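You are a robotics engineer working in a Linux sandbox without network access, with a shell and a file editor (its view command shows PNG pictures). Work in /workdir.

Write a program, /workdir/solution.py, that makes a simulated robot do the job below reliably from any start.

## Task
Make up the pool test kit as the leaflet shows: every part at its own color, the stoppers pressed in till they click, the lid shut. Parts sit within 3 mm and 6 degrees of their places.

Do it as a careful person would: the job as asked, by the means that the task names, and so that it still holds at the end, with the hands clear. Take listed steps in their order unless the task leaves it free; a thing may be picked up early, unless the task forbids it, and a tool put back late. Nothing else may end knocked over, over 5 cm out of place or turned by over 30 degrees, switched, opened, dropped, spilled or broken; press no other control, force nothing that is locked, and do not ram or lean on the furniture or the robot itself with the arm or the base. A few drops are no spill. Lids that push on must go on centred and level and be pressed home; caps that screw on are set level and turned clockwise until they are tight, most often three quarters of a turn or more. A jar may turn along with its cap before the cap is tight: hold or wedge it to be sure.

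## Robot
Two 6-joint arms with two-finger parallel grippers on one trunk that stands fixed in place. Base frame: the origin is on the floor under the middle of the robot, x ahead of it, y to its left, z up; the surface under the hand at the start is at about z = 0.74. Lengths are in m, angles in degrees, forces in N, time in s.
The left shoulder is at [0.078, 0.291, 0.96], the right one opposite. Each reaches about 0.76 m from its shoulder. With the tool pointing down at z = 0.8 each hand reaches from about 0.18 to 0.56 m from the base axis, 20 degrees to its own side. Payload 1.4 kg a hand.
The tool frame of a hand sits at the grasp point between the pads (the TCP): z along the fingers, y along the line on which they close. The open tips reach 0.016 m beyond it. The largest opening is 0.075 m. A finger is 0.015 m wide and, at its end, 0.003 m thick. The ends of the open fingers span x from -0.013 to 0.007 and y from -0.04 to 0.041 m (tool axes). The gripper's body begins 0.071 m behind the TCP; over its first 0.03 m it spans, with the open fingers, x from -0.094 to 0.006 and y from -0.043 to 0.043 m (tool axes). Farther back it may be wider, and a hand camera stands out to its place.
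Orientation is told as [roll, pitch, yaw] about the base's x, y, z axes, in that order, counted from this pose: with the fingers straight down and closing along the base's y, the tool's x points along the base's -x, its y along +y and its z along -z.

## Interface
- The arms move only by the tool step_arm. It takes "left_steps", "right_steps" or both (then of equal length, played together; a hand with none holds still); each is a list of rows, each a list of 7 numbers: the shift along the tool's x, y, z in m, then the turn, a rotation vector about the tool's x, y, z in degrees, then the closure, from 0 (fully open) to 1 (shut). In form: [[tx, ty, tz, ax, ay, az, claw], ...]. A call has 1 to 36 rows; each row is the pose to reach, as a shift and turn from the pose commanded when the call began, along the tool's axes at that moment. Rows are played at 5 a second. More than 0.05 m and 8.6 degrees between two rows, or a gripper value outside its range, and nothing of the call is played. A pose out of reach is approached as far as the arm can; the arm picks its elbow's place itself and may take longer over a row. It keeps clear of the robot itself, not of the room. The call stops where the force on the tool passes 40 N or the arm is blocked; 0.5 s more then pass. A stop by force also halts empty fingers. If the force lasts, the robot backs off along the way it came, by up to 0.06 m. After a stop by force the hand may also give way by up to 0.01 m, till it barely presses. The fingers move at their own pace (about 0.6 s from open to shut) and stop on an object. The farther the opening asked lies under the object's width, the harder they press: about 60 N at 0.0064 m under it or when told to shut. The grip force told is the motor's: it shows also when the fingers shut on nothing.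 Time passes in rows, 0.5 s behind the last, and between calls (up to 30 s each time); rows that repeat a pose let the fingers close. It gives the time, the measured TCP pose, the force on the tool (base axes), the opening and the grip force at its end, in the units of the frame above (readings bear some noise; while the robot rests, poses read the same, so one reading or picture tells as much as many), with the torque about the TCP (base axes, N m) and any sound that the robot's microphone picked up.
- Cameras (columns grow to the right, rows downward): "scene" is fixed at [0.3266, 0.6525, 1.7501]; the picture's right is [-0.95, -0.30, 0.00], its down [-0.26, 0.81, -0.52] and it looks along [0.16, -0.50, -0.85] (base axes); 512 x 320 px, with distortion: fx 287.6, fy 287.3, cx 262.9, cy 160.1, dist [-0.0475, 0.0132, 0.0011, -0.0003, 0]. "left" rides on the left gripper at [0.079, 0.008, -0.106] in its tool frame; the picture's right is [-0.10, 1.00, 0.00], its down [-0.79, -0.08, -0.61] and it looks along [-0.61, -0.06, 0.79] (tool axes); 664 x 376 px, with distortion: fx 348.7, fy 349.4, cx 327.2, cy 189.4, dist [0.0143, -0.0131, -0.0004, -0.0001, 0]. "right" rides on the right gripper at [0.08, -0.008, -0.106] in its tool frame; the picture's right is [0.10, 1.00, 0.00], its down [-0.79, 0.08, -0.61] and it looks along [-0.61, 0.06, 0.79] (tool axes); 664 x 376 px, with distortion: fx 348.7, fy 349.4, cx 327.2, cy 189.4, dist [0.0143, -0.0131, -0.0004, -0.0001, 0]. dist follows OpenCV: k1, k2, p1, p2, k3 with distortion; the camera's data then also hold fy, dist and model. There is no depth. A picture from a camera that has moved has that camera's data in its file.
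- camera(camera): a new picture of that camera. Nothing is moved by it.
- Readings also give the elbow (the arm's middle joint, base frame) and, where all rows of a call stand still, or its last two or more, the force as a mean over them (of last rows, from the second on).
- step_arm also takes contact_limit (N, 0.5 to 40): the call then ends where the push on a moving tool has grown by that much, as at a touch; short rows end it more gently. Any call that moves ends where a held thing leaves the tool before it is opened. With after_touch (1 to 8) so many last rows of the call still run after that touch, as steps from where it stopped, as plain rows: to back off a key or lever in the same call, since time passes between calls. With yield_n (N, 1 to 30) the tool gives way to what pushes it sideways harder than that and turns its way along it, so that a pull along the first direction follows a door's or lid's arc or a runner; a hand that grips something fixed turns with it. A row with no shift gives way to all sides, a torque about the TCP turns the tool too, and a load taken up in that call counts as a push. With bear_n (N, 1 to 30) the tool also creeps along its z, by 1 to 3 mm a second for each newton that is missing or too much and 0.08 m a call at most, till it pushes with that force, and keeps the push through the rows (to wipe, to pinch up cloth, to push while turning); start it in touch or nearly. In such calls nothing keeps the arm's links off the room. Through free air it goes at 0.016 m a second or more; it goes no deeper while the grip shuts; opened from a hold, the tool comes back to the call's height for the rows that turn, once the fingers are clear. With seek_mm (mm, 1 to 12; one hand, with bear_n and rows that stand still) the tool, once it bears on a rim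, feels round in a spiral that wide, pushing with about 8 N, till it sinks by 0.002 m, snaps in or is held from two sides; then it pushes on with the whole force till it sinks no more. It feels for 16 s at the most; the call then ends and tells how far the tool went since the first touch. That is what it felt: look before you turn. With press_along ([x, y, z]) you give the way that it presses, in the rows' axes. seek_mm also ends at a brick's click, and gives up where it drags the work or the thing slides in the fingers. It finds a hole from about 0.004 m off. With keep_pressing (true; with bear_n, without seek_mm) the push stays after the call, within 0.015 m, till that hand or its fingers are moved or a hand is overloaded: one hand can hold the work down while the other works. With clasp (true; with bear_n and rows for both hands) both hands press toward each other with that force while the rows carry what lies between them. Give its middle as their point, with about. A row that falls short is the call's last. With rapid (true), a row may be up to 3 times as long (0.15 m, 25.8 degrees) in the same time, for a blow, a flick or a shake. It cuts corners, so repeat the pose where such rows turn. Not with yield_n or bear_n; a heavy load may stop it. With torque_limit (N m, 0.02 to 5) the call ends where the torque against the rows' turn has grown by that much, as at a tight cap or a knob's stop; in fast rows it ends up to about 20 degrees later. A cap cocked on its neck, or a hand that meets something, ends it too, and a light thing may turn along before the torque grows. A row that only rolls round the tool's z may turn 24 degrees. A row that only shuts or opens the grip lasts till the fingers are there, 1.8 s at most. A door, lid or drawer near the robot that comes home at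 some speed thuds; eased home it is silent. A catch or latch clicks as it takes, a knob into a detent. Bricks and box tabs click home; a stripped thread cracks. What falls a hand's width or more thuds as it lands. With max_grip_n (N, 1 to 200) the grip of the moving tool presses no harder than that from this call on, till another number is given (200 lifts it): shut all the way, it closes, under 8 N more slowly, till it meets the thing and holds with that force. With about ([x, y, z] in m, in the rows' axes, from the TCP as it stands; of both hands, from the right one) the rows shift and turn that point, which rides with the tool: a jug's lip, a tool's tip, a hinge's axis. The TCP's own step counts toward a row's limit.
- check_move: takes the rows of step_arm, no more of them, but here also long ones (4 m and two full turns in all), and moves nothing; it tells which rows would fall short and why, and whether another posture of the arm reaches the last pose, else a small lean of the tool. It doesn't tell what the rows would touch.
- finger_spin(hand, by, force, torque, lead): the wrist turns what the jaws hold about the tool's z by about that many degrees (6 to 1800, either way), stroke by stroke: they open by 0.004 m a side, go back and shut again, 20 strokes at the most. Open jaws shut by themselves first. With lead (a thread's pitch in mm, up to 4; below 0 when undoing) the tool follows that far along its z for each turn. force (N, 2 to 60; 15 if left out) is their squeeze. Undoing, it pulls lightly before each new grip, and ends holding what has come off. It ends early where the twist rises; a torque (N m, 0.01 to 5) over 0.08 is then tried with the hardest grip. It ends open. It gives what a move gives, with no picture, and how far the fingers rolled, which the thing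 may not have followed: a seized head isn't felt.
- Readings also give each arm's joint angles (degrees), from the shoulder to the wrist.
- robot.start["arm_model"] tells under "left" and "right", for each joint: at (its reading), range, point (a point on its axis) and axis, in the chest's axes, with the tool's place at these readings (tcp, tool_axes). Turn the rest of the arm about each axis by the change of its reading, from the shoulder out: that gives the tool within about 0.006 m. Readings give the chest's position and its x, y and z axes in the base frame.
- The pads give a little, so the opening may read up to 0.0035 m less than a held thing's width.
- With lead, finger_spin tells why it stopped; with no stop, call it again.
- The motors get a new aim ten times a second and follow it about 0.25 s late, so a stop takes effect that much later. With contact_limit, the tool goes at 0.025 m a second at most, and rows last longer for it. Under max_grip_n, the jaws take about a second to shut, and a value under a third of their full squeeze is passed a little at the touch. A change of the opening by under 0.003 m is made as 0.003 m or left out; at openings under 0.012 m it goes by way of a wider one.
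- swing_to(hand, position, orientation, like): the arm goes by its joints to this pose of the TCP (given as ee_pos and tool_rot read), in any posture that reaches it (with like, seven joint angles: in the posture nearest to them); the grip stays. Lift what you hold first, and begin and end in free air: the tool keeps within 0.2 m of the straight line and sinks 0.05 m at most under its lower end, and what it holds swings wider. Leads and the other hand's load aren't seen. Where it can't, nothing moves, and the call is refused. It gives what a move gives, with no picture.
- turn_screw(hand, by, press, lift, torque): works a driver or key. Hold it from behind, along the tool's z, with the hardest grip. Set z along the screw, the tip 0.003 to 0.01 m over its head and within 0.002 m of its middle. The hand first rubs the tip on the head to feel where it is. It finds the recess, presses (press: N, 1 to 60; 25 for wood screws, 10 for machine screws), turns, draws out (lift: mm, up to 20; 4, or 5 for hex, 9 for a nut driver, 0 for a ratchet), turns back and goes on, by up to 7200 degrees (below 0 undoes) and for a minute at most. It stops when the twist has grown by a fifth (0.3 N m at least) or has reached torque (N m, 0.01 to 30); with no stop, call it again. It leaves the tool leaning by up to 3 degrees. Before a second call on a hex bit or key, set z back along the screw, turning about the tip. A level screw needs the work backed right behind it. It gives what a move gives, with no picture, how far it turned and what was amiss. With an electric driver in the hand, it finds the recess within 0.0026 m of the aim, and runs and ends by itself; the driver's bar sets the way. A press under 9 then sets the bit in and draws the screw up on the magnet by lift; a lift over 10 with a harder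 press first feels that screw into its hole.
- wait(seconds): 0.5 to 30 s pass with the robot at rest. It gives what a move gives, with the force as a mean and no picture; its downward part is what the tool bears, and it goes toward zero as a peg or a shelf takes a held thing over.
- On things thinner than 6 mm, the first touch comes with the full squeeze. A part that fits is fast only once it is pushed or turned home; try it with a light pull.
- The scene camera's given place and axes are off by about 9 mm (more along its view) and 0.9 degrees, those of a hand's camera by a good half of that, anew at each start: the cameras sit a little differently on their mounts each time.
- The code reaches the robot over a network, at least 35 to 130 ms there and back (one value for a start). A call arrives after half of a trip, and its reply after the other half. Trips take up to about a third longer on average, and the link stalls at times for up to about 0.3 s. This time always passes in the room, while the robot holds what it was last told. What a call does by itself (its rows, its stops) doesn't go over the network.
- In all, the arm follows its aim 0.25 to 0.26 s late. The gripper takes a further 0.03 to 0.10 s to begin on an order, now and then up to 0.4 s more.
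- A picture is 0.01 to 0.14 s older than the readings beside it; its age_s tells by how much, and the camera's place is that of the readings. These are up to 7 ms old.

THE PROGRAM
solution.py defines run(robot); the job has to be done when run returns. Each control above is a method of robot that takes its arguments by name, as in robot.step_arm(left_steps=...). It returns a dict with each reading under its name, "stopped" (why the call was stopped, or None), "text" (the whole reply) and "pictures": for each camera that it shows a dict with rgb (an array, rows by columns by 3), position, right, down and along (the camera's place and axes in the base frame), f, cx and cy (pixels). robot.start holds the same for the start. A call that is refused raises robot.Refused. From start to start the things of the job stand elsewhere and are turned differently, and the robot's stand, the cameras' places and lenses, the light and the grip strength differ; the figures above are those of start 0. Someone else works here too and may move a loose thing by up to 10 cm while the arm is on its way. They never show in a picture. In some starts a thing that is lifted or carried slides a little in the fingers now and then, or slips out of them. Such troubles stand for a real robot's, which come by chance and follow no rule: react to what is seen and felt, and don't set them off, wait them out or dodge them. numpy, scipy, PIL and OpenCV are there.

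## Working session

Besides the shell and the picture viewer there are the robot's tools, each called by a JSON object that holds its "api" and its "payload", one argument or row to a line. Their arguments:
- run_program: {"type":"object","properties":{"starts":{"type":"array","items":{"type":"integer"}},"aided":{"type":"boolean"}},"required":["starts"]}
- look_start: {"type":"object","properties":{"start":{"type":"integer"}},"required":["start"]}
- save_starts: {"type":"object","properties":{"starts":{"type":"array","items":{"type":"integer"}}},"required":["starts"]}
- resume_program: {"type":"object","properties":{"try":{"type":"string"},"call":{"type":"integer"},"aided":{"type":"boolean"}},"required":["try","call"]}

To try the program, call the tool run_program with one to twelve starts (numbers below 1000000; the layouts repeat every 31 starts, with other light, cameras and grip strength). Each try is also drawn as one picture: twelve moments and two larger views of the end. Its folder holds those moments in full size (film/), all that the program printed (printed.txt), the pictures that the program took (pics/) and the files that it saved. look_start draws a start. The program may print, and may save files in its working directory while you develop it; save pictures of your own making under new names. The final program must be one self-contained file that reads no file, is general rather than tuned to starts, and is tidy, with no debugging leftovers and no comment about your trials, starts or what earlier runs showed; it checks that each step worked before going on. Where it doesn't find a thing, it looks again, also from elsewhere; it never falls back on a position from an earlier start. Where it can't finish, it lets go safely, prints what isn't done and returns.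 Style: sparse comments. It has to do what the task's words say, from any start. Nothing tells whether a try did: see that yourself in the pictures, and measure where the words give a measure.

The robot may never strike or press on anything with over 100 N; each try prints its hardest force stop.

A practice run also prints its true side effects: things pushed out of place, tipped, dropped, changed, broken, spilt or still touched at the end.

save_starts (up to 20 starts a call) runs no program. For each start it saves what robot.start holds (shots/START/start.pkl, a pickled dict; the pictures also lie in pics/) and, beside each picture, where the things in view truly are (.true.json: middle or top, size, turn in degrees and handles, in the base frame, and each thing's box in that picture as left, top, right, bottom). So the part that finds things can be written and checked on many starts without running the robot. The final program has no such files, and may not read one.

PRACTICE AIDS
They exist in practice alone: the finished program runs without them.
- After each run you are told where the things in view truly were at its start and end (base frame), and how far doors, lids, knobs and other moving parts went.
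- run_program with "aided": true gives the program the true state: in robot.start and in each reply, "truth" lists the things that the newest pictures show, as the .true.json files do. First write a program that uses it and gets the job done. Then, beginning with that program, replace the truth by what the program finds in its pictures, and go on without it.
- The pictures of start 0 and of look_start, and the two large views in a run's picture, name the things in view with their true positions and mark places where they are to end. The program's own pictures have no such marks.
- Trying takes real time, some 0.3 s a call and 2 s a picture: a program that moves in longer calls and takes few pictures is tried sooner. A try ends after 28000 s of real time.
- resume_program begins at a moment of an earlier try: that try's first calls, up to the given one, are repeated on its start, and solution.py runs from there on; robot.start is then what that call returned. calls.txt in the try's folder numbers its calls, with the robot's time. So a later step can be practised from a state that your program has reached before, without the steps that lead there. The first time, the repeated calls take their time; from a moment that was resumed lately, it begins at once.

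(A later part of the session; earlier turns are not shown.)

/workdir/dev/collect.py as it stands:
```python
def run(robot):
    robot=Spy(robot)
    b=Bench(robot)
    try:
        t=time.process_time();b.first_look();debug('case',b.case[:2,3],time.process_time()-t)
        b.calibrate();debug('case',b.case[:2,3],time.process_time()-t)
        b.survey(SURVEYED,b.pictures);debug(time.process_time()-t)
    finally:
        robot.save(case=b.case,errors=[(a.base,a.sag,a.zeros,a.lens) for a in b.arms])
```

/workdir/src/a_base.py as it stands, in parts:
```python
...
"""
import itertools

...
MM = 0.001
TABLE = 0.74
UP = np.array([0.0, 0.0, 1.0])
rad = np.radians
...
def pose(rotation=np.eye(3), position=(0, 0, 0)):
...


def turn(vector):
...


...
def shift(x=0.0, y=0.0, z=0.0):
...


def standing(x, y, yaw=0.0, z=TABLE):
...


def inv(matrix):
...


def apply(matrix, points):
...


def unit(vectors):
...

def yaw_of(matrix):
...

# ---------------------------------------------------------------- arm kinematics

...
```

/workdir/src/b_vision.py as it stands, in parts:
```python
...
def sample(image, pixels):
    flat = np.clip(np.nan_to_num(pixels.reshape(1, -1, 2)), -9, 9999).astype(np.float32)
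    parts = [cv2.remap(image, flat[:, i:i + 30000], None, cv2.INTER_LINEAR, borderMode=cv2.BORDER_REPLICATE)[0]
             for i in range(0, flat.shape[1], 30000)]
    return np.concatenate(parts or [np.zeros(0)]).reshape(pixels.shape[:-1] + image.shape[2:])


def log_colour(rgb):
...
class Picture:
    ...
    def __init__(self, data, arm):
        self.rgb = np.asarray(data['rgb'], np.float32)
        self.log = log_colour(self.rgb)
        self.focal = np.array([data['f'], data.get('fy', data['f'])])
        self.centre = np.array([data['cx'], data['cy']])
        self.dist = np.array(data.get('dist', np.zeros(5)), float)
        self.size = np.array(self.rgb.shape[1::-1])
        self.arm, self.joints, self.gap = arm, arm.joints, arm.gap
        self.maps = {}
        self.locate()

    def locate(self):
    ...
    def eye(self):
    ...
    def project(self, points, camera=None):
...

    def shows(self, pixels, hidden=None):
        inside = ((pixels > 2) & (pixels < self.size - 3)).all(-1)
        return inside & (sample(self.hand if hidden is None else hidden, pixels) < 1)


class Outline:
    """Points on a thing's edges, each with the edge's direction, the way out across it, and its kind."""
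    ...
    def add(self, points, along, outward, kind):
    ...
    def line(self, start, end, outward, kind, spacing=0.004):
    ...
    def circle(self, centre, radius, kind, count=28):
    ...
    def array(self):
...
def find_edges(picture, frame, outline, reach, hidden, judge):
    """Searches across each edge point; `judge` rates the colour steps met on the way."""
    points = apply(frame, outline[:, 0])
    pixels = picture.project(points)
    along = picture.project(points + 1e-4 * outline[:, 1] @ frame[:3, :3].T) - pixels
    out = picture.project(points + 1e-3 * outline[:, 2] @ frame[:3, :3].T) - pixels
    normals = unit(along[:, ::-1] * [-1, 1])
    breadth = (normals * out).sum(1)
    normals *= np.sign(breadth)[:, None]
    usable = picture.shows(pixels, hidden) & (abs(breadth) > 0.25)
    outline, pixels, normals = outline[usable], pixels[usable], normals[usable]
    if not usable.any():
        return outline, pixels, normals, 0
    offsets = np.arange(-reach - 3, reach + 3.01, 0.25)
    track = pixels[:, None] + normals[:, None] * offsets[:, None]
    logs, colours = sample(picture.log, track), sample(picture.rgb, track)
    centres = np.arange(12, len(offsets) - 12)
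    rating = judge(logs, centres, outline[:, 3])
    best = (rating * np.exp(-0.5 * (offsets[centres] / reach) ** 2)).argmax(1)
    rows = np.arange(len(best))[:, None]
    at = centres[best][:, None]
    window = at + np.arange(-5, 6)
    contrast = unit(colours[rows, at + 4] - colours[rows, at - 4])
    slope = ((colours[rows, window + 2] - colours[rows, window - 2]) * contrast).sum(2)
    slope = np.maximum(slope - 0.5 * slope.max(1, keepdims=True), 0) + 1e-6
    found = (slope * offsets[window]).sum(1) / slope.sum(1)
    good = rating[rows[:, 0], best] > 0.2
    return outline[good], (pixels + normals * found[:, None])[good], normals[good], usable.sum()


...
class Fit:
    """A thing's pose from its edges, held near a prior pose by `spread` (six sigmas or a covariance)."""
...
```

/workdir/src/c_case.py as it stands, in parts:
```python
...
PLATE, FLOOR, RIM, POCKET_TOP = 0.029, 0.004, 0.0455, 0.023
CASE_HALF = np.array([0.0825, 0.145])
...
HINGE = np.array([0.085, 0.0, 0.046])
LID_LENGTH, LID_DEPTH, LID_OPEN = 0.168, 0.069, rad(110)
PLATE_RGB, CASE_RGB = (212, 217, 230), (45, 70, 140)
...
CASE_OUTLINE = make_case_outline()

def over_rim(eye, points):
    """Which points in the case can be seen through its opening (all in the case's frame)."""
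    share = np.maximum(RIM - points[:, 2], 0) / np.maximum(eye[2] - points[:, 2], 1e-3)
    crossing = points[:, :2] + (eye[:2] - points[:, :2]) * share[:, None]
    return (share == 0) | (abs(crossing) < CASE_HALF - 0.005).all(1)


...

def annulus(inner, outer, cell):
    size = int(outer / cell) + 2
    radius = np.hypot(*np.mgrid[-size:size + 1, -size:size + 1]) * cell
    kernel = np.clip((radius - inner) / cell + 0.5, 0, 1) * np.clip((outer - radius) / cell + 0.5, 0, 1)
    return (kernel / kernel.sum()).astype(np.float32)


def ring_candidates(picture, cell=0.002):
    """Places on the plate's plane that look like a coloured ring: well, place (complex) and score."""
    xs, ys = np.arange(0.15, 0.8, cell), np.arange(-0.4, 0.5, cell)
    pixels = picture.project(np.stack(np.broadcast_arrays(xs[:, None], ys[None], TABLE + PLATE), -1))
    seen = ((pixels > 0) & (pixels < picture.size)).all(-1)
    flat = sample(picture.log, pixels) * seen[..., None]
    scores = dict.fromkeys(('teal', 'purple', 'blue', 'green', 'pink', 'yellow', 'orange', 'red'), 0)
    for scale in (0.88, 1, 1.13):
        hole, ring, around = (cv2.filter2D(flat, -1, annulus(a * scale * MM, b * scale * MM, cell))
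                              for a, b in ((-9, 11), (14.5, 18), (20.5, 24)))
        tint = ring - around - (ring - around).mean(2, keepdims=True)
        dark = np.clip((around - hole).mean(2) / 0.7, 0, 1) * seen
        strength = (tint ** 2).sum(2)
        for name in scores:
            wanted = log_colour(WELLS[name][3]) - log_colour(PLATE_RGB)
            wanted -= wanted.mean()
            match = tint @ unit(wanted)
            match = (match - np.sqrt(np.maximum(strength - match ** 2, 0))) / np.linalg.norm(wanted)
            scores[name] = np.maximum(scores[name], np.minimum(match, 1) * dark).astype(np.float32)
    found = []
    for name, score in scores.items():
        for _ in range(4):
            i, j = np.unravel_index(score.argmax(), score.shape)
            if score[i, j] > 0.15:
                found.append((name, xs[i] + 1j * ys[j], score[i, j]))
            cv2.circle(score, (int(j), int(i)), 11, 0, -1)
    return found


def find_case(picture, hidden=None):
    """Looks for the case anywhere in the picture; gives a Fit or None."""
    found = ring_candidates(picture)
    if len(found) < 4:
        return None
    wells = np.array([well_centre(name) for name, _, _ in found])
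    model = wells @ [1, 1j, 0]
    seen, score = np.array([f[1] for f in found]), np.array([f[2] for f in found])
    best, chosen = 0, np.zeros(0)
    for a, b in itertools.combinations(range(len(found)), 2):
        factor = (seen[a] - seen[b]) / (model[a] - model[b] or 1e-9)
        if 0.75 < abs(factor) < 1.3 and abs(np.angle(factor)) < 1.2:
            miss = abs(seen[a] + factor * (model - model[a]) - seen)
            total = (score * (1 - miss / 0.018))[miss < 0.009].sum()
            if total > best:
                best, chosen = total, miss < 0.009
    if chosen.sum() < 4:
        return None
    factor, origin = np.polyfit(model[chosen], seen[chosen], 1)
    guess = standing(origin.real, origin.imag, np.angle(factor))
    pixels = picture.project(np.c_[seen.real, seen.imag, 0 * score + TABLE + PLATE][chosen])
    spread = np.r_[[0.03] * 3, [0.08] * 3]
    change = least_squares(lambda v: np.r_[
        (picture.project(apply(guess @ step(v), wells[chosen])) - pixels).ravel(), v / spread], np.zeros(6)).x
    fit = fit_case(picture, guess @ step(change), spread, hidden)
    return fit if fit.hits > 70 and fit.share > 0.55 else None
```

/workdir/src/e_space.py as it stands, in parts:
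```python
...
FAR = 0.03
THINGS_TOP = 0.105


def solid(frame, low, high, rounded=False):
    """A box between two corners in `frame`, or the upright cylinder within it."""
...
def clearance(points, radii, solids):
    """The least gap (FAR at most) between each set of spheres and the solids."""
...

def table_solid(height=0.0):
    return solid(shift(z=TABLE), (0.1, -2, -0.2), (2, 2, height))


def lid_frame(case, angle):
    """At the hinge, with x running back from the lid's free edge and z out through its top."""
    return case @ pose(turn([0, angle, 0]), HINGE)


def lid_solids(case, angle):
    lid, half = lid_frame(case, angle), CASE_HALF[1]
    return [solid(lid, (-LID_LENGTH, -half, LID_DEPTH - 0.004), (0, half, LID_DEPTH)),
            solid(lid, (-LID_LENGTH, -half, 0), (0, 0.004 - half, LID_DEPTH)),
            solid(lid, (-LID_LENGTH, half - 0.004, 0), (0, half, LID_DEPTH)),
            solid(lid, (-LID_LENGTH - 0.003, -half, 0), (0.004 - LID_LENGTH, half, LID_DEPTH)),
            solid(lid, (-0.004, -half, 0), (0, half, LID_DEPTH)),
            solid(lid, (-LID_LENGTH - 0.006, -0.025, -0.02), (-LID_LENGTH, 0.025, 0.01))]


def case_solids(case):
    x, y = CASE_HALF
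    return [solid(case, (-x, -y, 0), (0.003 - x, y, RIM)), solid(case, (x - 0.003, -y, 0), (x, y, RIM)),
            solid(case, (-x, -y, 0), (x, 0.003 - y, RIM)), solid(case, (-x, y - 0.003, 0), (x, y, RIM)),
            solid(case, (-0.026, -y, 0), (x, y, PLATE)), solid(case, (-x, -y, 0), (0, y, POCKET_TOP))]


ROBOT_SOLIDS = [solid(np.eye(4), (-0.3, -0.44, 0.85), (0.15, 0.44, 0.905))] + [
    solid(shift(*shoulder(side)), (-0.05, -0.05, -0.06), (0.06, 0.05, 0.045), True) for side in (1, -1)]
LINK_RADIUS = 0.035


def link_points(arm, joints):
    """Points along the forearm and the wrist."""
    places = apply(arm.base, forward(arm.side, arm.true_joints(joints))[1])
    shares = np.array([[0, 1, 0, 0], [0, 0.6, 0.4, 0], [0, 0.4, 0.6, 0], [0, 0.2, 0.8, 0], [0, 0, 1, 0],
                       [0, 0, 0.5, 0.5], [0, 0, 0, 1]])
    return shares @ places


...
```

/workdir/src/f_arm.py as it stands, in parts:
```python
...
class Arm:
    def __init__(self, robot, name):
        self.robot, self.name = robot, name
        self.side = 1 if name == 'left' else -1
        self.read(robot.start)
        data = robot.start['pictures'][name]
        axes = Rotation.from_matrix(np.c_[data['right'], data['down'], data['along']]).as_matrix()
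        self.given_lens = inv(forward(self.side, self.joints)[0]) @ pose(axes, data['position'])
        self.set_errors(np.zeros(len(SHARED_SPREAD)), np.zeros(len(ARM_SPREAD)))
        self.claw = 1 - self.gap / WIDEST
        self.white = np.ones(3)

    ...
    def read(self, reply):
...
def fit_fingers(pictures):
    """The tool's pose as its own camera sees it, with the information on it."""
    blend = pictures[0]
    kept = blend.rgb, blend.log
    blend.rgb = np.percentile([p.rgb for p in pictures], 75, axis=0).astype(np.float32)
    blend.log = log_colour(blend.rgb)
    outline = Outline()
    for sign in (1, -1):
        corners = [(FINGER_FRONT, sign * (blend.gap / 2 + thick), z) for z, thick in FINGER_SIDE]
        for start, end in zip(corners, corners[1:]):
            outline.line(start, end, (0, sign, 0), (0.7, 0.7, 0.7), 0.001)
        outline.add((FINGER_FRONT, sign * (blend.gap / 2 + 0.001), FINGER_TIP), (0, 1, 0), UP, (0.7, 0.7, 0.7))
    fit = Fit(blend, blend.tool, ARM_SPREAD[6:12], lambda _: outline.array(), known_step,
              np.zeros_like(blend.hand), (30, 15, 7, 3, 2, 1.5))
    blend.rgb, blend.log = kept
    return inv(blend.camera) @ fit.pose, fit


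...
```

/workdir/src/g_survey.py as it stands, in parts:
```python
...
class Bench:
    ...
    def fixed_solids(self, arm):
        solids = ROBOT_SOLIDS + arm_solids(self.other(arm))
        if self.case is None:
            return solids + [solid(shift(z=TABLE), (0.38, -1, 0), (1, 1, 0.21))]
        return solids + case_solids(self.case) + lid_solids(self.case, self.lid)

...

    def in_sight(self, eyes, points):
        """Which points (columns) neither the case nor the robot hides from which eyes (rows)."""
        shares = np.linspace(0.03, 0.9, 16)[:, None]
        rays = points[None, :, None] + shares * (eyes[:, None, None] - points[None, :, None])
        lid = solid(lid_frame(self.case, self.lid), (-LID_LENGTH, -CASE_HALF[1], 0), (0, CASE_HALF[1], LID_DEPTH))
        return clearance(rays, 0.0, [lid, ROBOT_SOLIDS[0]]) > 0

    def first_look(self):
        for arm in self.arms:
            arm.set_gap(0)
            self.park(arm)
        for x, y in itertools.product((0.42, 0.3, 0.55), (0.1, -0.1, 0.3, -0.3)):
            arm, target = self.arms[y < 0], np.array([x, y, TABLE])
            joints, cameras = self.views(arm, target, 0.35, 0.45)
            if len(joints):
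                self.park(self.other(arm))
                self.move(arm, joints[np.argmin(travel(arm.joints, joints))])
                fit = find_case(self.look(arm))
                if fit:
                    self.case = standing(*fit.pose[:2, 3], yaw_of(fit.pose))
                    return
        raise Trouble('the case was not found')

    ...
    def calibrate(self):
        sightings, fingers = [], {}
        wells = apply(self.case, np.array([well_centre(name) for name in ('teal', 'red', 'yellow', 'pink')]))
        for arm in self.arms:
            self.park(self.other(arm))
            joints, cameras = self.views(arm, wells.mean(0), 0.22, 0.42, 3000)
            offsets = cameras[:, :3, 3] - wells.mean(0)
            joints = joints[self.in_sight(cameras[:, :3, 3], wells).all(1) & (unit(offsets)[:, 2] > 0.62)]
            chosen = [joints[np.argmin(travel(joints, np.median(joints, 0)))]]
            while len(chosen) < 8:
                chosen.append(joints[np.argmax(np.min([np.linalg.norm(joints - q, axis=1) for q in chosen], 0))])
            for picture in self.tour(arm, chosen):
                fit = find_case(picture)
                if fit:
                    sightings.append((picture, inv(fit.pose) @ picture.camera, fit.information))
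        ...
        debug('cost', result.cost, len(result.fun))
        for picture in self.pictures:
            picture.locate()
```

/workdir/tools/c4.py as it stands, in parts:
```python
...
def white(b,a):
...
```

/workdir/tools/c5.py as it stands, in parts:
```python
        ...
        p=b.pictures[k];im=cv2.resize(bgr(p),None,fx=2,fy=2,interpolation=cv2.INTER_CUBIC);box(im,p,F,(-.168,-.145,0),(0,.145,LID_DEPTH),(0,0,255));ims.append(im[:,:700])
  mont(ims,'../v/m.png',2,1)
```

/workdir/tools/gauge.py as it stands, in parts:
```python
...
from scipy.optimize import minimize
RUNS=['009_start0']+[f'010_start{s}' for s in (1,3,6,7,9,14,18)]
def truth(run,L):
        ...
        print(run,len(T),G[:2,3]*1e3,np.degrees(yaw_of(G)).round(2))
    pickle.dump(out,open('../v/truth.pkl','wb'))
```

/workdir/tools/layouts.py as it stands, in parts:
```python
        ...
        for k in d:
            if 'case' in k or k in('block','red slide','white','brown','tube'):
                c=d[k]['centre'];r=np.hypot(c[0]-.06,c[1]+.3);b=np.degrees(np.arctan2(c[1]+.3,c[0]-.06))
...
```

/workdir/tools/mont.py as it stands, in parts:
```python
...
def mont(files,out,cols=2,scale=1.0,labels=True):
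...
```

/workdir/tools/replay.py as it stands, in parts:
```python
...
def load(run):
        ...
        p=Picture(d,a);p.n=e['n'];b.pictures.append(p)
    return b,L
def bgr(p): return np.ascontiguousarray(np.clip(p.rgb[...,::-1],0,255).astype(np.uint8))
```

View /workdir/v/m.png

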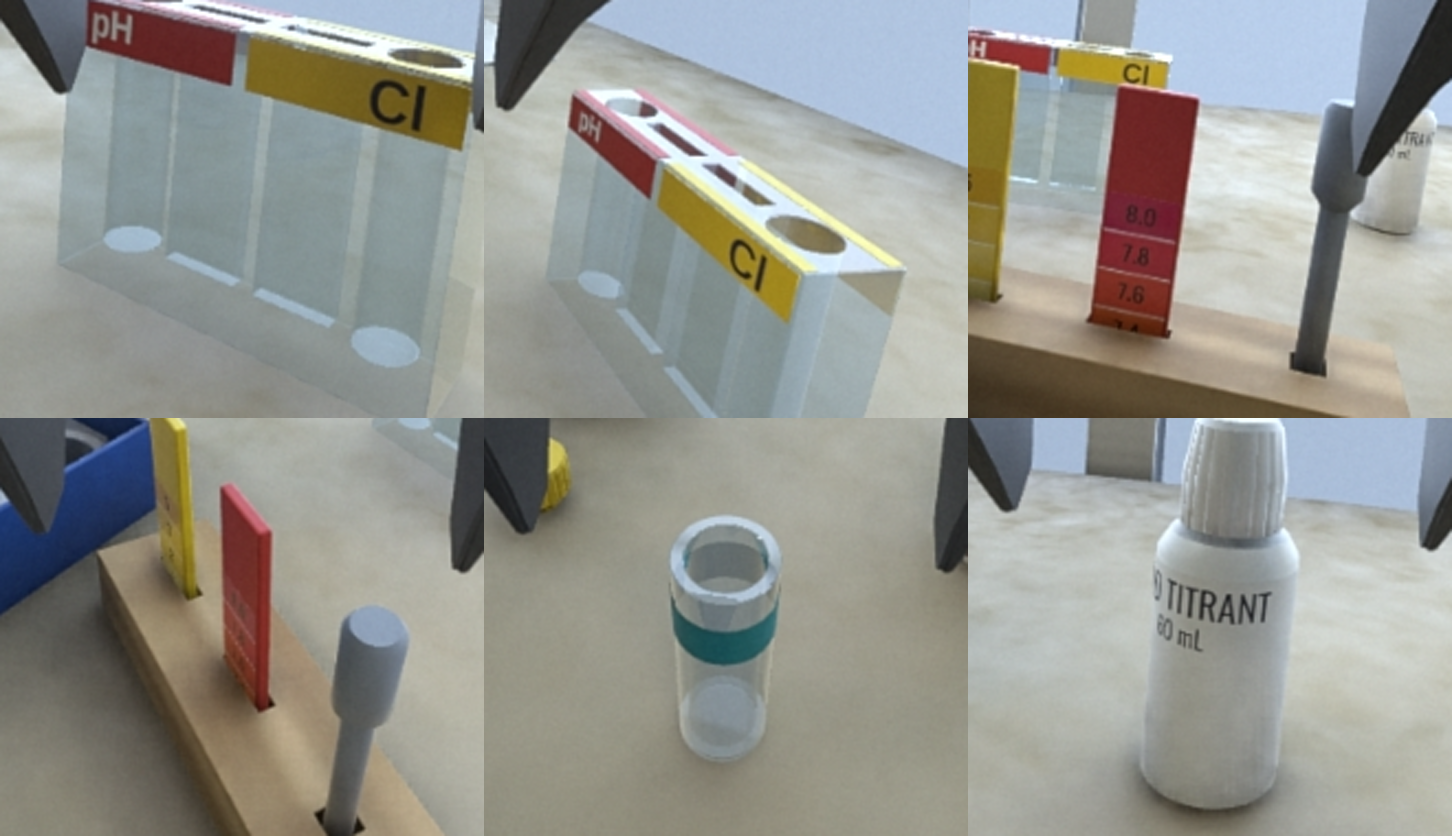

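```bash
cd /workdir && python3 - <<'E'
s=open('src/c_case.py').read()
s=s.replace("0.168, 0.069, rad","0.168, 0.066, rad")
a=s.index("def over_rim");b=s.index("def annulus")
s=s[:a]+'''def lid_frame(case, angle):
    """At the hinge, with x running back from the lid's free edge and z out through its top."""
    return case @ pose(turn([0, angle, 0]), HINGE)


def lid_solids(case, angle):
    lid, half = lid_frame(case, angle), CASE_HALF[1]
    return [solid(lid, (-LID_LENGTH, -half, LID_DEPTH - 0.004), (0, half, LID_DEPTH)),
            solid(lid, (-LID_LENGTH, -half, 0), (0, 0.004 - half, LID_DEPTH)),
            solid(lid, (-LID_LENGTH, half - 0.004, 0), (0, half, LID_DEPTH)),
            solid(lid, (-LID_LENGTH, -half, 0), (0.004 - LID_LENGTH, half, LID_DEPTH)),
            solid(lid, (-0.006, -half, 0), (0, half, LID_DEPTH)),
            solid(lid, (-LID_LENGTH - 0.02, -0.025, -0.004), (-LID_LENGTH, 0.025, 0.013))]


def wall_solids(case):
    x, y = CASE_HALF
    return [solid(case, (-x, -y, 0), (0.003 - x, y, RIM)), solid(case, (x - 0.003, -y, 0), (x, y, RIM)),
            solid(case, (-x, -y, 0), (x, 0.003 - y, RIM)), solid(case, (-x, y - 0.003, 0), (x, y, RIM))]


def case_solids(case):
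    x, y = CASE_HALF
    return wall_solids(case) + [solid(case, (-0.026, -y, 0), (x, y, PLATE)),
                                solid(case, (-0.073, -0.062, 0), (-0.033, 0.062, POCKET_TOP))]


def fit_case(picture, prior, spread, solids=(), reaches=(5, 3, 2, 1.5), start=None):
    def outline_at(frame):
        return CASE_OUTLINE[unhidden(picture.eye, apply(frame, CASE_OUTLINE[:, 0]), [*solids, *wall_solids(frame)])]
    return Fit(picture, prior, spread, outline_at, known_step, None, reaches, start)


'''+s[b:]
s=s.replace("def find_case(picture, hidden=None):","def find_case(picture):").replace("spread, hidden)\n    return fit if","spread)\n    return fit if")
open('src/c_case.py','w').write(s)

s=open('src/e_space.py').read()
a=s.index("def lid_frame");b=s.index("ROBOT_SOLIDS")
s=s[:a]+s[b:]
a=s.index("FAR = ");b=s.index("def table_solid")
blk=s[a:b];s=s[:a]+"THINGS_TOP = 0.105\n\n\n"+s[b:]
open('src/e_space.py','w').write(s)
blk=blk.replace("THINGS_TOP = 0.105\n","")
blk+='''def unhidden(eyes, points, solids):
    """Which points no solid hides from the eyes."""
    shown = np.ones(np.broadcast_shapes(eyes.shape, points.shape)[:-1], bool)
    for frame, half, rounding in solids:
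        start = (eyes - frame[:3, 3]) @ frame[:3, :3]
        way = (points - eyes) @ frame[:3, :3] + 1e-9
        bound = np.sign(way) * (half - [0.1 * rounding, 0.1 * rounding, 0])
        enter, leave = ((-bound - start) / way).max(-1), ((bound - start) / way).min(-1)
        shown &= (enter > leave) | (leave < 0) | (enter > 0.99)
    return shown


'''
s=open('src/a_base.py').read()
s=s.replace("# ---------------------------------------------------------------- arm kinematics","# ---------------------------------------------------------------- solids\n\n"+blk+"# ---------------------------------------------------------------- arm kinematics")
open('src/a_base.py','w').write(s)

s=open('src/b_vision.py').read()
s=s.replace('''        self.rgb = np.asarray(data['rgb'], np.float32)
        self.log = log_colour(self.rgb)
''','''        self.rgb = np.ascontiguousarray(data['rgb'], np.uint8)
''').replace("        self.maps = {}\n","")
s=s.replace('''    def shows(self''','''    def colours(self, pixels):
        return sample(self.rgb, pixels) * self.arm.balance

    def shows(self''')
s=s.replace("    logs, colours = sample(picture.log, track), sample(picture.rgb, track)\n","    colours = picture.colours(track)\n")
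s=s.replace("judge(logs, centres, outline[:, 3])","judge(log_colour(colours), centres, outline[:, 3])")
s=s.replace("return np.concatenate(parts or [np.zeros(0)]).reshape","return np.concatenate(parts or [np.zeros(0, image.dtype)]).reshape")
open('src/b_vision.py','w').write(s)
s=open('src/c_case.py').read()
s=s.replace("flat = sample(picture.log, pixels) * seen[..., None]","flat = log_colour(picture.colours(pixels)) * seen[..., None]")
open('src/c_case.py','w').write(s)
s=open('src/f_arm.py').read()
s=s.replace("self.white = np.ones(3)","self.balance = np.ones(3, np.float32)")
s=s.replace('''    blend = pictures[0]
    kept = blend.rgb, blend.log
    blend.rgb = np.percentile([p.rgb for p in pictures], 75, axis=0).astype(np.float32)
    blend.log = log_colour(blend.rgb)
''','''    blend = copy.copy(pictures[0])
    blend.rgb = np.percentile([p.rgb for p in pictures], 75, axis=0).astype(np.uint8)
''').replace("    blend.rgb, blend.log = kept\n","")
open('src/f_arm.py','w').write(s)
s=open('src/a_base.py').read()
s=s.replace("import itertools","import copy\nimport itertools")
open('src/a_base.py','w').write(s)
s=open('src/g_survey.py').read()
a=s.index("    def in_sight");b=s.index("    def first_look")
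s=s[:a]+'''    def screens(self):
        """The big things that can stand in a camera's way."""
        x, y = CASE_HALF
        return [solid(lid_frame(self.case, self.lid), (-LID_LENGTH, -y, 0), (0, y, LID_DEPTH)), ROBOT_SOLIDS[0]]

    def in_sight(self, eyes, points):
        return unhidden(eyes[:, None], points, self.screens())

'''+s[b:]
s=s.replace('''        for picture in self.pictures:
            picture.locate()
''','''        for picture in self.pictures:
            picture.locate()
        self.balance_colours()

    def balance_colours(self):
        plate = apply(self.case, np.array([(0.028, y, PLATE) for y in (-0.091, -0.043, 0.003, 0.049, 0.095)]))
        for arm in self.arms:
            seen = [(p, p.project(plate)) for p in self.pictures if p.arm is arm and unit(p.eye - plate[2])[2] > 0.55]
            colours = np.concatenate([sample(p.rgb, pixels)[p.shows(pixels)] for p, pixels in seen])
            arm.balance = (200 / np.median(colours, 0)).astype(np.float32)
''')
open('src/g_survey.py','w').write(s)
s=open('tools/replay.py').read()
s=s.replace("    return b,L","    if b.case is not None: b.balance_colours()\n    return b,L")
open('tools/replay.py','w').write(s)
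E
cat > src/d_parts.py <<'E'
# ---------------------------------------------------------------- the parts

# Each paint's log red and log blue over green, and its usual log brightness, with the plate as white.
PAINTS = {
    'black': (0.04, -0.03, 3.85), 'blue': (-0.43, 0.55, 5.0), 'brown': (0.4, -0.38, 4.6),
    'green': (-0.72, -0.53, 4.9), 'orange': (0.64, -0.85, 5.25), 'pink': (0.56, 0.19, 5.25),
    'purple': (0.39, 0.66, 4.95), 'red': (1.05, -0.1, 5.15), 'yellow': (0.19, -1.25, 5.25),
    'teal': (-0.79, -0.02, 4.9), 'grey': (0.04, -0.04, 4.75), 'white': (0.03, -0.04, 5.25),
    'clear': (-0.01, -0.03, 5.25)}


def likeness(logs, paint):
    paint = np.asarray(paint, np.float32)
    u, v = logs[..., 0] - logs[..., 1], logs[..., 2] - logs[..., 1]
    depth = np.hypot(paint[..., 0], paint[..., 1])
    share = np.clip((u * paint[..., 0] + v * paint[..., 1]) / depth ** 2, 0.6, 1.12)
    tint = ((u - share * paint[..., 0]) ** 2 + (v - share * paint[..., 1]) ** 2) / (0.06 + 0.06 * depth) ** 2
    brightest = np.maximum(np.maximum(logs[..., 0], logs[..., 1]), logs[..., 2])
    light = np.maximum(abs(brightest - paint[..., 2]) - 0.4, 0) / 0.2
    return np.exp(-0.5 * (tint + light ** 2))


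def edge_rating(inside, outside, contrast, paints):
    telling = np.clip(np.hypot(paints[..., 0], paints[..., 1]) / 0.4, 0.2, 0.9)
    return likeness(inside, paints) * (1 - telling * likeness(outside, paints)) * contrast / (contrast + 0.15)


def paint_edge(logs, centres, paints):
    """Rates steps at which an edge's own paint gives way to anything else."""
    contrast = np.linalg.norm(logs[:, centres + 3] - logs[:, centres - 3], axis=2)
    return edge_rating(logs[:, centres - 6], logs[:, centres + 6], contrast, paints[:, None])


class Part:
    """A loose part; its frame lies in the middle of its underside, z up."""

    round = True
    foot = 0.0

    def __init__(self, name):
        self.name, self.pose, self.placed = name, None, False

    def stances(self):
        """The ways it can rest on the table."""
        yaws = np.arange(0, 2 * np.pi, rad(10))
        upright = [standing(0, 0, yaw, self.foot) for yaw in ([0] if self.round else yaws)]
        lying = [standing(0, 0, yaw, self.half[1]) @ pose(turn([roll, 0, 0])) @ shift(z=-self.height / 2)
                 for yaw in yaws for roll in rad([90] if self.round else [90, -90])]
        return upright, lying


class Turned(Part):
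    """A round part made of sections: bottom, top, bottom radius and top radius in mm, and paint."""

    def __init__(self, name, sections):
        super().__init__(name)
        self.sections = [(*np.array(section[:4]) * MM, section[4]) for section in sections]
        self.height = self.sections[-1][1]
        self.half = np.full(2, max(section[2] for section in self.sections))
        painted = [s for s in self.sections if s[4] not in (None, 'clear')]
        self.probes = [(0.6 * (s[2] + s[3]) / 2 * np.array([x, y, 0]) + (s[0] + s[1]) / 2 * UP, s[4])
                       for s in painted for x, y in ((1, 0), (0, 1), (-1, 0), (0, -1))]

    def solids(self, frame):
        return [solid(frame, (-r0, -r0, z0), (r0, r0, z1), True) for z0, z1, r0, _, _ in self.sections]

    def outline(self, eye, spacing=0.002):
        outline, distance, bearing = Outline(), np.hypot(*eye[:2]) + 1e-6, np.arctan2(eye[1], eye[0])

        def ring(angles):
            return np.c_[np.cos(bearing + angles), np.sin(bearing + angles), 0 * angles]

        for k, (z0, z1, r0, r1, paint) in enumerate(self.sections):
            if paint is None:
                continue
            slope = (r1 - r0) / (z1 - z0)
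            limit = np.arccos(np.clip((r0 + slope * (eye[2] - z0)) / distance, -1, 1))
            if 0.3 < limit < 2.8:
                for out in ring(np.array([limit, -limit])):
                    outline.line(r0 * out + z0 * UP, r1 * out + z1 * UP, out, PAINTS[paint], spacing)
            count = int(2 * np.pi * r0 / spacing / 1.5)
            angles = (np.arange(count) + 0.5) / count * 2 * np.pi - np.pi
            for z, radius, way, beside in ((z0, r0, -1, k - 1), (z1, r1, 1, k + 1)):
                other = self.sections[beside] if 0 <= beside < len(self.sections) else None
                joined = other is not None and other[2 + (way < 0)] > radius - 0.0015
                if way * (eye[2] - z) > 0 and not joined:
                    out = ring(angles[abs(angles) > limit + 0.1])
                    outline.add(radius * out + z * UP, np.cross(UP, out), out, PAINTS[paint])
                elif not (joined and (other[4] == paint or paint == 'clear')):
                    out = ring(angles[abs(angles) < limit - 0.25])
                    outline.add(radius * out + z * UP, np.cross(UP, out), way * UP, PAINTS[paint])
        rows = outline.array()
        wider = [solid(np.eye(4), (-s[2], -s[2], s[0]), (s[2], s[2], s[1]), True) for s in self.sections]
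        shown = np.ones(len(rows), bool)
        for piece, section in zip(wider, self.sections):
            narrower = np.hypot(*rows[:, 0, :2].T) < section[2] - 0.002
            beyond = (rows[:, 0, 2] - section[0]) * (eye[2] - section[0]) < 1e-9
            shown &= ~(narrower & beyond) | unhidden(eye, rows[:, 0], [piece])
        return rows[shown]


def rectangle(outline, middle, first, second, paint, spacing, sides=(0, 1, 2, 3)):
    """Adds sides of the rectangle middle ± first ± second, in the order +first, -first, +second, -second."""
    middle, first, second = (np.array(v, float) * MM for v in (middle, first, second))
    for side in sides:
        out, along = [(first, second), (-first, second), (second, first), (-second, first)][side]
        outline.line(middle + out - along, middle + out + along, unit(out), PAINTS[paint], spacing)


def box_edges(outline, eye, half, height, paint, spacing):
    """Adds the edges of a box that stand out against what lies behind it."""
    half, middle = np.r_[half, height / 2], height / 2 * UP
    for a, b in ((0, 1), (0, 2), (1, 2)):
        for sa, sb in itertools.product((1, -1), repeat=2):
            first, second, along = sa * np.eye(3)[a], sb * np.eye(3)[b], np.eye(3)[3 - a - b] * half
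            if ((eye - middle) @ first > half[a]) != ((eye - middle) @ second > half[b]):
                point = middle + (first + second) * half
                outline.line(point - along, point + along, unit(first + second), PAINTS[paint], spacing)


class Slide(Part):
    round, foot, height, half = False, 0.006, 0.088, np.array([0.011, 0.002])

    def __init__(self, paint):
        super().__init__(f'{paint} slide')
        self.paint = paint
        self.probes = [(np.array([x, 0, z]), paint) for x in (-0.008, 0, 0.008) for z in (0.034, 0.074)]

    def solids(self, frame):
        return [solid(frame, (*-self.half, 0), (*self.half, self.height))]

    def outline(self, eye, spacing=0.002):
        outline = Outline()
        box_edges(outline, eye, self.half, self.height, self.paint, spacing)
        return outline.array()


class Block(Slide):
    """The clear comparator block, its yellow end toward +x."""

    foot, height, half = 0.0, 0.08, np.array([0.056, 0.014])

    def __init__(self):
        Part.__init__(self, 'block')
        self.probes = [(np.array([sign * x, y, 0.078]), paint) for sign, paint in ((1, 'yellow'), (-1, 'red'))
                       for x in (0.008, 0.022, 0.036, 0.05) for y in (-0.0125, 0.0125)]

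    def outline(self, eye, spacing=0.002):
        outline = Outline()
        for (x, paint), y in itertools.product(((29, 'yellow'), (-29, 'red')), (1, -1)):
            side, top = y * eye[1] > self.half[1], eye[2] > self.height
            if side:
                rectangle(outline, (x, 14 * y, 73), (27, 0, 0), (0, 0, 7), paint, spacing, (0, 1, 3, 2)[:4 - top])
            if top:
                rectangle(outline, (x, 12 * y, 80), (27, 0, 0), (0, 2 * y, 0), paint, spacing, (0, 1, 3, 2)[:4 - side])
        return outline.array()


def bottle(name):
    return Turned(name, [(0, 2.5, 13, 13, None), (2.5, 50, 13, 13, name), (50, 59, 13, 10.3, None),
                         (59, 85, 10.3, 7.3, name)])


def large_bottle(name):
    return Turned(name, [(0, 2.5, 18, 18, None), (2.5, 56, 18, 18, name), (56, 66, 18, 13.3, None),
                         (66, 96, 13.3, 10.5, name)])


def stopper(paint):
    return Turned(f'{paint} stopper', [(0, 8, 8, 8, paint), (8, 22, 12, 12, paint)])


def make_parts():
    """All parts, in the leaflet's order."""
    stirrer = Turned('stirrer', [(0, 68, 4, 4, 'grey'), (68, 92, 7, 7, 'grey')])
    stirrer.foot = 0.006
    tube = Turned('tube', [(0, 46, 12.5, 12.5, 'clear'), (46, 60, 12.6, 12.6, 'teal'), (60, 76, 12.5, 12.5, 'clear')])
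    parts = [*map(bottle, ('yellow', 'black', 'orange', 'red')), *map(large_bottle, ('white', 'brown')),
             *map(bottle, ('purple', 'blue', 'green', 'pink')), stirrer, tube, stopper('teal'), Block(),
             Slide('yellow'), Slide('red'), stopper('yellow'), stopper('red')]
    return {part.name: part for part in parts}


def visible_outline(part, frame, picture, solids, spacing=0.002):
    outline = part.outline(apply(inv(frame), picture.eye), spacing)
    return outline[unhidden(picture.eye, apply(frame, outline[:, 0]), solids)]


def fit_part(picture, part, prior, spread, solids=(), reaches=(8, 4, 2, 1.5), start=None):
    return Fit(picture, prior, spread, lambda frame: visible_outline(part, frame, picture, solids),
               paint_edge, None, reaches, start)


def edge_scores(picture, part, frame, moves, solids):
    """How well the part's edges show for each of these small moves, and how much this picture counts."""
    outline = visible_outline(part, frame, picture, solids, 0.005)
    points = apply(frame, outline[:, 0])
    pixels = picture.project(points)
    out = picture.project(points + 1e-3 * outline[:, 2] @ frame[:3, :3].T) - pixels
    normals = unit((picture.project(points + 1e-3 * outline[:, 1] @ frame[:3, :3].T) - pixels)[:, ::-1] * [-1, 1])
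    usable = picture.shows(pixels)
    if usable.sum() < 6:
        return np.zeros(len(moves)), 0.0
    distance = np.linalg.norm(picture.eye - frame[:3, 3])
    reach = np.clip(0.002 * picture.focal[0] / distance, 1.5, 5)
    across = (normals * np.sign((normals * out).sum(1, keepdims=True)) * reach)[usable]
    pixels = picture.project(points[usable] + moves[:, None])
    inside, outside = (log_colour(picture.colours(pixels + sign * across)) for sign in (-1, 1))
    rating = edge_rating(inside, outside, np.linalg.norm(outside - inside, axis=-1), outline[usable, 3])
    return rating.mean(1), usable.mean() ** 2 * min(0.3 / distance, 1.5) ** 2


class Search:
    """Finds parts in a stretch of the table from several pictures."""

    CELL = 0.004

    def __init__(self, pictures, low, high, screens):
        self.pictures, self.screens = pictures, screens
        self.xs, self.ys = (np.arange(a, b, self.CELL) for a, b in zip(low, high))
        self.levels, self.votes = {}, {}

    def level(self, height):
        """For each picture: the cells at this height that it shows, their colours and their weights."""
        if height not in self.levels:
            cells = np.stack(np.broadcast_arrays(self.xs[:, None], self.ys, TABLE + height), -1).reshape(-1, 3)
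            self.levels[height] = []
            for picture in self.pictures:
                pixels = picture.project(cells)
                shown = np.flatnonzero(picture.shows(pixels))
                shown = shown[unhidden(picture.eye, cells[shown], self.screens)]
                weight = np.minimum(0.3 / np.linalg.norm(cells[shown] - picture.eye, axis=1), 1) ** 2
                self.levels[height].append((shown.astype(np.int32), picture.colours(pixels[shown]).astype(np.float16),
                                            weight.astype(np.float16)))
        return self.levels[height]

    def vote(self, paint, height):
        key = paint, 0.013 * round(height / 0.013)
        if key not in self.votes:
            total, weights = np.zeros((2, len(self.xs) * len(self.ys)), np.float32)
            for shown, colours, weight in self.level(key[1]):
                total[shown] += weight * likeness(log_colour(colours), PAINTS[paint])
                weights[shown] += weight
            self.votes[key] = (total / (weights + 0.15)).reshape(len(self.xs), -1)
        return self.votes[key]

    def guesses(self, part, stances, count, taken):
        maps = []
        for stance in stances:
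            total = 0
            for point, paint in part.probes:
                x, y, z = apply(stance, point)
                votes = self.vote(paint, z)
                total = total + cv2.warpAffine(votes, np.array([[1, 0, -y / self.CELL], [0, 1, -x / self.CELL]]),
                                               votes.shape[::-1])
            maps.append(total / len(part.probes))
        best, which = np.max(maps, 0), np.argmax(maps, 0)
        best = best - 0.7 * cv2.GaussianBlur(best, (0, 0), 0.03 / self.CELL)
        cells = np.stack(np.broadcast_arrays(self.xs[:, None], self.ys, TABLE + 0.02), -1)
        best[clearance(cells[..., None, :], 0.0, taken) < 0.004] = 0
        for _ in range(count):
            i, j = np.unravel_index(best.argmax(), best.shape)
            if best[i, j] > 0.06:
                yield shift(self.xs[i], self.ys[j], TABLE) @ stances[which[i, j]]
            cv2.circle(best, (int(j), int(i)), 4, 0, -1)

    def settle(self, part, frame, turning):
        """Moves a guess to where the part's edges show best; gives the score and the pose."""
        for span, swing in ((0.006, 0), (0.003, 5), (0.0015, 2)):
            moves = np.array([(x, y, 0) for x in np.linspace(-span, span, 5) for y in np.linspace(-span, span, 5)])
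            middle, results = apply(frame, part.height / 2 * UP), []
            for angle in rad([0, swing, -swing] if swing and turning else [0]):
                turned = shift(*middle) @ standing(0, 0, angle, 0) @ shift(*-middle) @ frame
                seen = [edge_scores(p, part, turned, moves, self.screens) for p in self.pictures
                        if p.shows(p.project(middle), np.zeros((1, 1), np.uint8))]
                scores = sum(score * weight for score, weight in seen) / (sum(w for _, w in seen) + 0.15) + 0 * moves[:, 0]
                results.append((scores.max(), shift(*moves[scores.argmax()]) @ turned))
            score, frame = max(results, key=lambda result: result[0])
            if score < 0.1:
                break
        return score, frame

    def find(self, part, taken, lying=False):
        """The best score and pose for the part, outside the solids that are taken."""
        guesses = self.guesses(part, part.stances()[lying], 12 if part.name in ('white', 'stirrer') else 4, taken)
        results = [self.settle(part, guess, lying or not part.round) for guess in guesses]
        return sorted(results, key=lambda result: -result[0]) + [(0.0, None)] * 2


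E
./build.sh dev/collect.py; cat > tools/d1.py <<'E'
from replay import *
from gauge import RUNS
TR=pickle.load(open('../v/truth.pkl','rb'))
for run in (sys.argv[1:] or RUNS):
    b,L=load(run);t=time.time()
    box=solid(b.case,(*-CASE_HALF,0),(*CASE_HALF,RIM))
    s=Search(b.pictures,(.15,-.62),(.85,.64),b.screens()+[box]);o=run+': '
    for n,part in make_parts().items():
        r=s.find(part,[box]);F=r[0][1]
        e='?' if n not in TR[run] or F is None else f'{1e3*np.linalg.norm(F[:2,3]-TR[run][n][:2,3]):.0f}'
        if not part.round and e!='?': e+=f'/{(np.degrees(yaw_of(F)-yaw_of(TR[run][n]))+90)%180-90:.0f}'
        o+=f'{n[:3]}{n.split()[-1][:2] if " " in n else ""} {r[0][0]*100:.0f}|{r[1][0]*100:.0f} e{e}; '
    print(o,round(time.time()-t))
E
cd tools && python3 d1.py
```

```text
009_start0: yel 49|29 e1; bla 28|28 e1; ora 29|28 e3; red 46|42 e1; whi 31|22 e1; bro 38|33 e3; pur 49|36 e1; blu 45|33 e0; gre 48|25 e1; pin 38|35 e2; sti 37|16 e0; tub 29|20 e5; teast 39|39 e?; blo 21|14 e1/-0; yelsl 35|20 e5/18; redsl 28|19 e2/18; yelst 37|30 e2; redst 45|28 e1;  7
010_start1: yel 38|36 e2; bla 31|29 e2; ora 40|20 e2; red 47|44 e2; whi 38|35 e2; bro 35|27 e8; pur 44|38 e2; blu 39|24 e2; gre 39|36 e3; pin 41|27 e3; sti 36|33 e3; tub 21|20 e6; teast 43|18 e?; blo 9|7 e703/6; yelsl 28|17 e6/32; redsl 29|19 e4/6; yelst 49|34 e3; redst 33|31 e2;  7
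010_start3: yel 39|37 e4; bla 30|30 e2; ora 38|10 e3; red 40|40 e2; whi 38|35 e4; bro 27|27 e6; pur 36|35 e2; blu 48|44 e2; gre 46|32 e4; pin 46|29 e1; sti 23|21 e475; tub 28|25 e6; teast 39|21 e4; blo 37|30 e3/-1; yelsl 33|29 e4/-11; redsl 17|16 e579/-81; yelst 26|23 e367; redst 33|29 e570;  6
010_start6: yel 47|34 e2; bla 27|27 e3; ora 33|21 e1; red 42|36 e1; whi 22|21 e488; bro 29|28 e10; pur 36|31 e2; blu 32|18 e1; gre 36|27 e0; pin 45|43 e1; sti 29|27 e471; tub 36|5 e6; teast 42|42 e?; blo 24|13 e2/3; yelsl 29|25 e3/7; redsl 20|20 e4/-9; yelst 52|36 e?; redst 45|45 e4;  7
010_start7: yel 49|49 e4; bla 23|23 e2; ora 43|43 e2; red 43|26 e2; whi 26|19 e5; bro 28|23 e3; pur 44|18 e1; blu 39|39 e1; gre 36|35 e1; pin 39|39 e0; sti 25|24 e794; tub 24|13 e2; teast 57|56 e1; blo 27|23 e4/1; yelsl 28|20 e0/-5; redsl 21|21 e750/84; yelst 49|34 e1; redst 42|42 e2;  7
010_start9: yel 38|19 e1; bla 32|23 e2; ora 31|22 e1; red 48|48 e2; whi 21|20 e338; bro 28|27 e6; pur 41|35 e2; blu 32|32 e3; gre 42|38 e4; pin 31|29 e9; sti 31|30 e514; tub 11|9 e696; teast 28|21 e?; blo 42|30 e6/-0; yelsl 26|18 e2/4; redsl 20|20 e4/7; yelst 45|45 e1; redst 43|42 e6;  6
010_start14: yel 50|35 e1; bla 31|12 e1; ora 33|33 e2; red 42|40 e2; whi 22|20 e527; bro 31|30 e6; pur 37|33 e2; blu 43|43 e1; gre 36|27 e4; pin 26|25 e5; sti 29|21 e3; tub 27|4 e3; teast 42|33 e7; blo 15|12 e1/-5; yelsl 33|29 e4/6; redsl 23|18 e5/8; yelst 52|39 e4; redst 32|30 e3;  7
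010_start18: yel 48|42 e1; bla 26|22 e0; ora 36|36 e0; red 40|40 e2; whi 51|51 e1; bro 39|22 e3; pur 44|44 e1; blu 43|29 e1; gre 37|28 e1; pin 40|39 e1; sti 36|18 e2; tub 29|20 e4; teast 56|56 e2; blo 26|16 e2/1; yelsl 40|25 e2/8; redsl 34|18 e2/8; yelst 47|29 e1; redst 52|28 e3;  6
```

```bash
cd /workdir && cat > tools/show.py <<'E'
from replay import *
def crop(p,part,F,size=.075,out=240,label='',solids=(),dots=True):
    mid=apply(F,part.height/2*UP);c=p.project(mid[None])[0];r=size*p.focal[0]/np.linalg.norm(mid-p.eye);s=out/2/r
    M=np.array([[-s,0,out/2+s*c[0]],[0,-s,out/2+s*c[1]]])
    im=cv2.warpAffine(bgr(p),M,(out,out),flags=cv2.INTER_CUBIC)
    if dots:
      q=p.project(apply(F,visible_outline(part,F,p,solids,.004)[:,0]))
      for u in q[p.shows(q)]: cv2.circle(im,tuple((M@np.r_[u,1]).round().astype(int)),0,(255,0,255))
    cv2.putText(im,label,(2,11),0,.4,(0,255,255));return im
def best(b,part,F,n=3):
    w=[edge_scores(p,part,F,np.zeros((1,3)),b.screens()) for p in b.pictures]
    return [(b.pictures[k],w[k][0][0],w[k][1]) for k in np.argsort([-x[1] for x in w])[:n]]
E
cat > tools/d2.py <<'E'
from show import *
TR=pickle.load(open('../v/truth.pkl','rb'));ims=[]
for s,names in ((1,['block']),(3,['stirrer','red slide','yellow stopper','red stopper']),(6,['white']),(9,['white','tube'])):
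    run=f'010_start{s}';b,L=load(run);P=make_parts()
    box=solid(b.case,(*-CASE_HALF,0),(*CASE_HALF,RIM));S=Search(b.pictures,(.15,-.62),(.85,.64),b.screens()+[box])
    for n in names:
        part=P[n];F=TR[run][n]@shift(z=part.foot)
        for p,sc,w in best(b,part,F,4): ims.append(crop(p,part,F,label=f'{s} {n} {sc:.2f} w{w:.2f}'))
        F=S.find(part,[box])[0][1]
        for p,sc,w in best(b,part,F,2): ims.append(crop(p,part,F,label=f'found {F[:2,3].round(2)} {sc:.2f} w{w:.2f}'))
mont(ims,'../v/m.png',6,1)
E
cd tools && python3 d2.py
```

```text
(no output)
```

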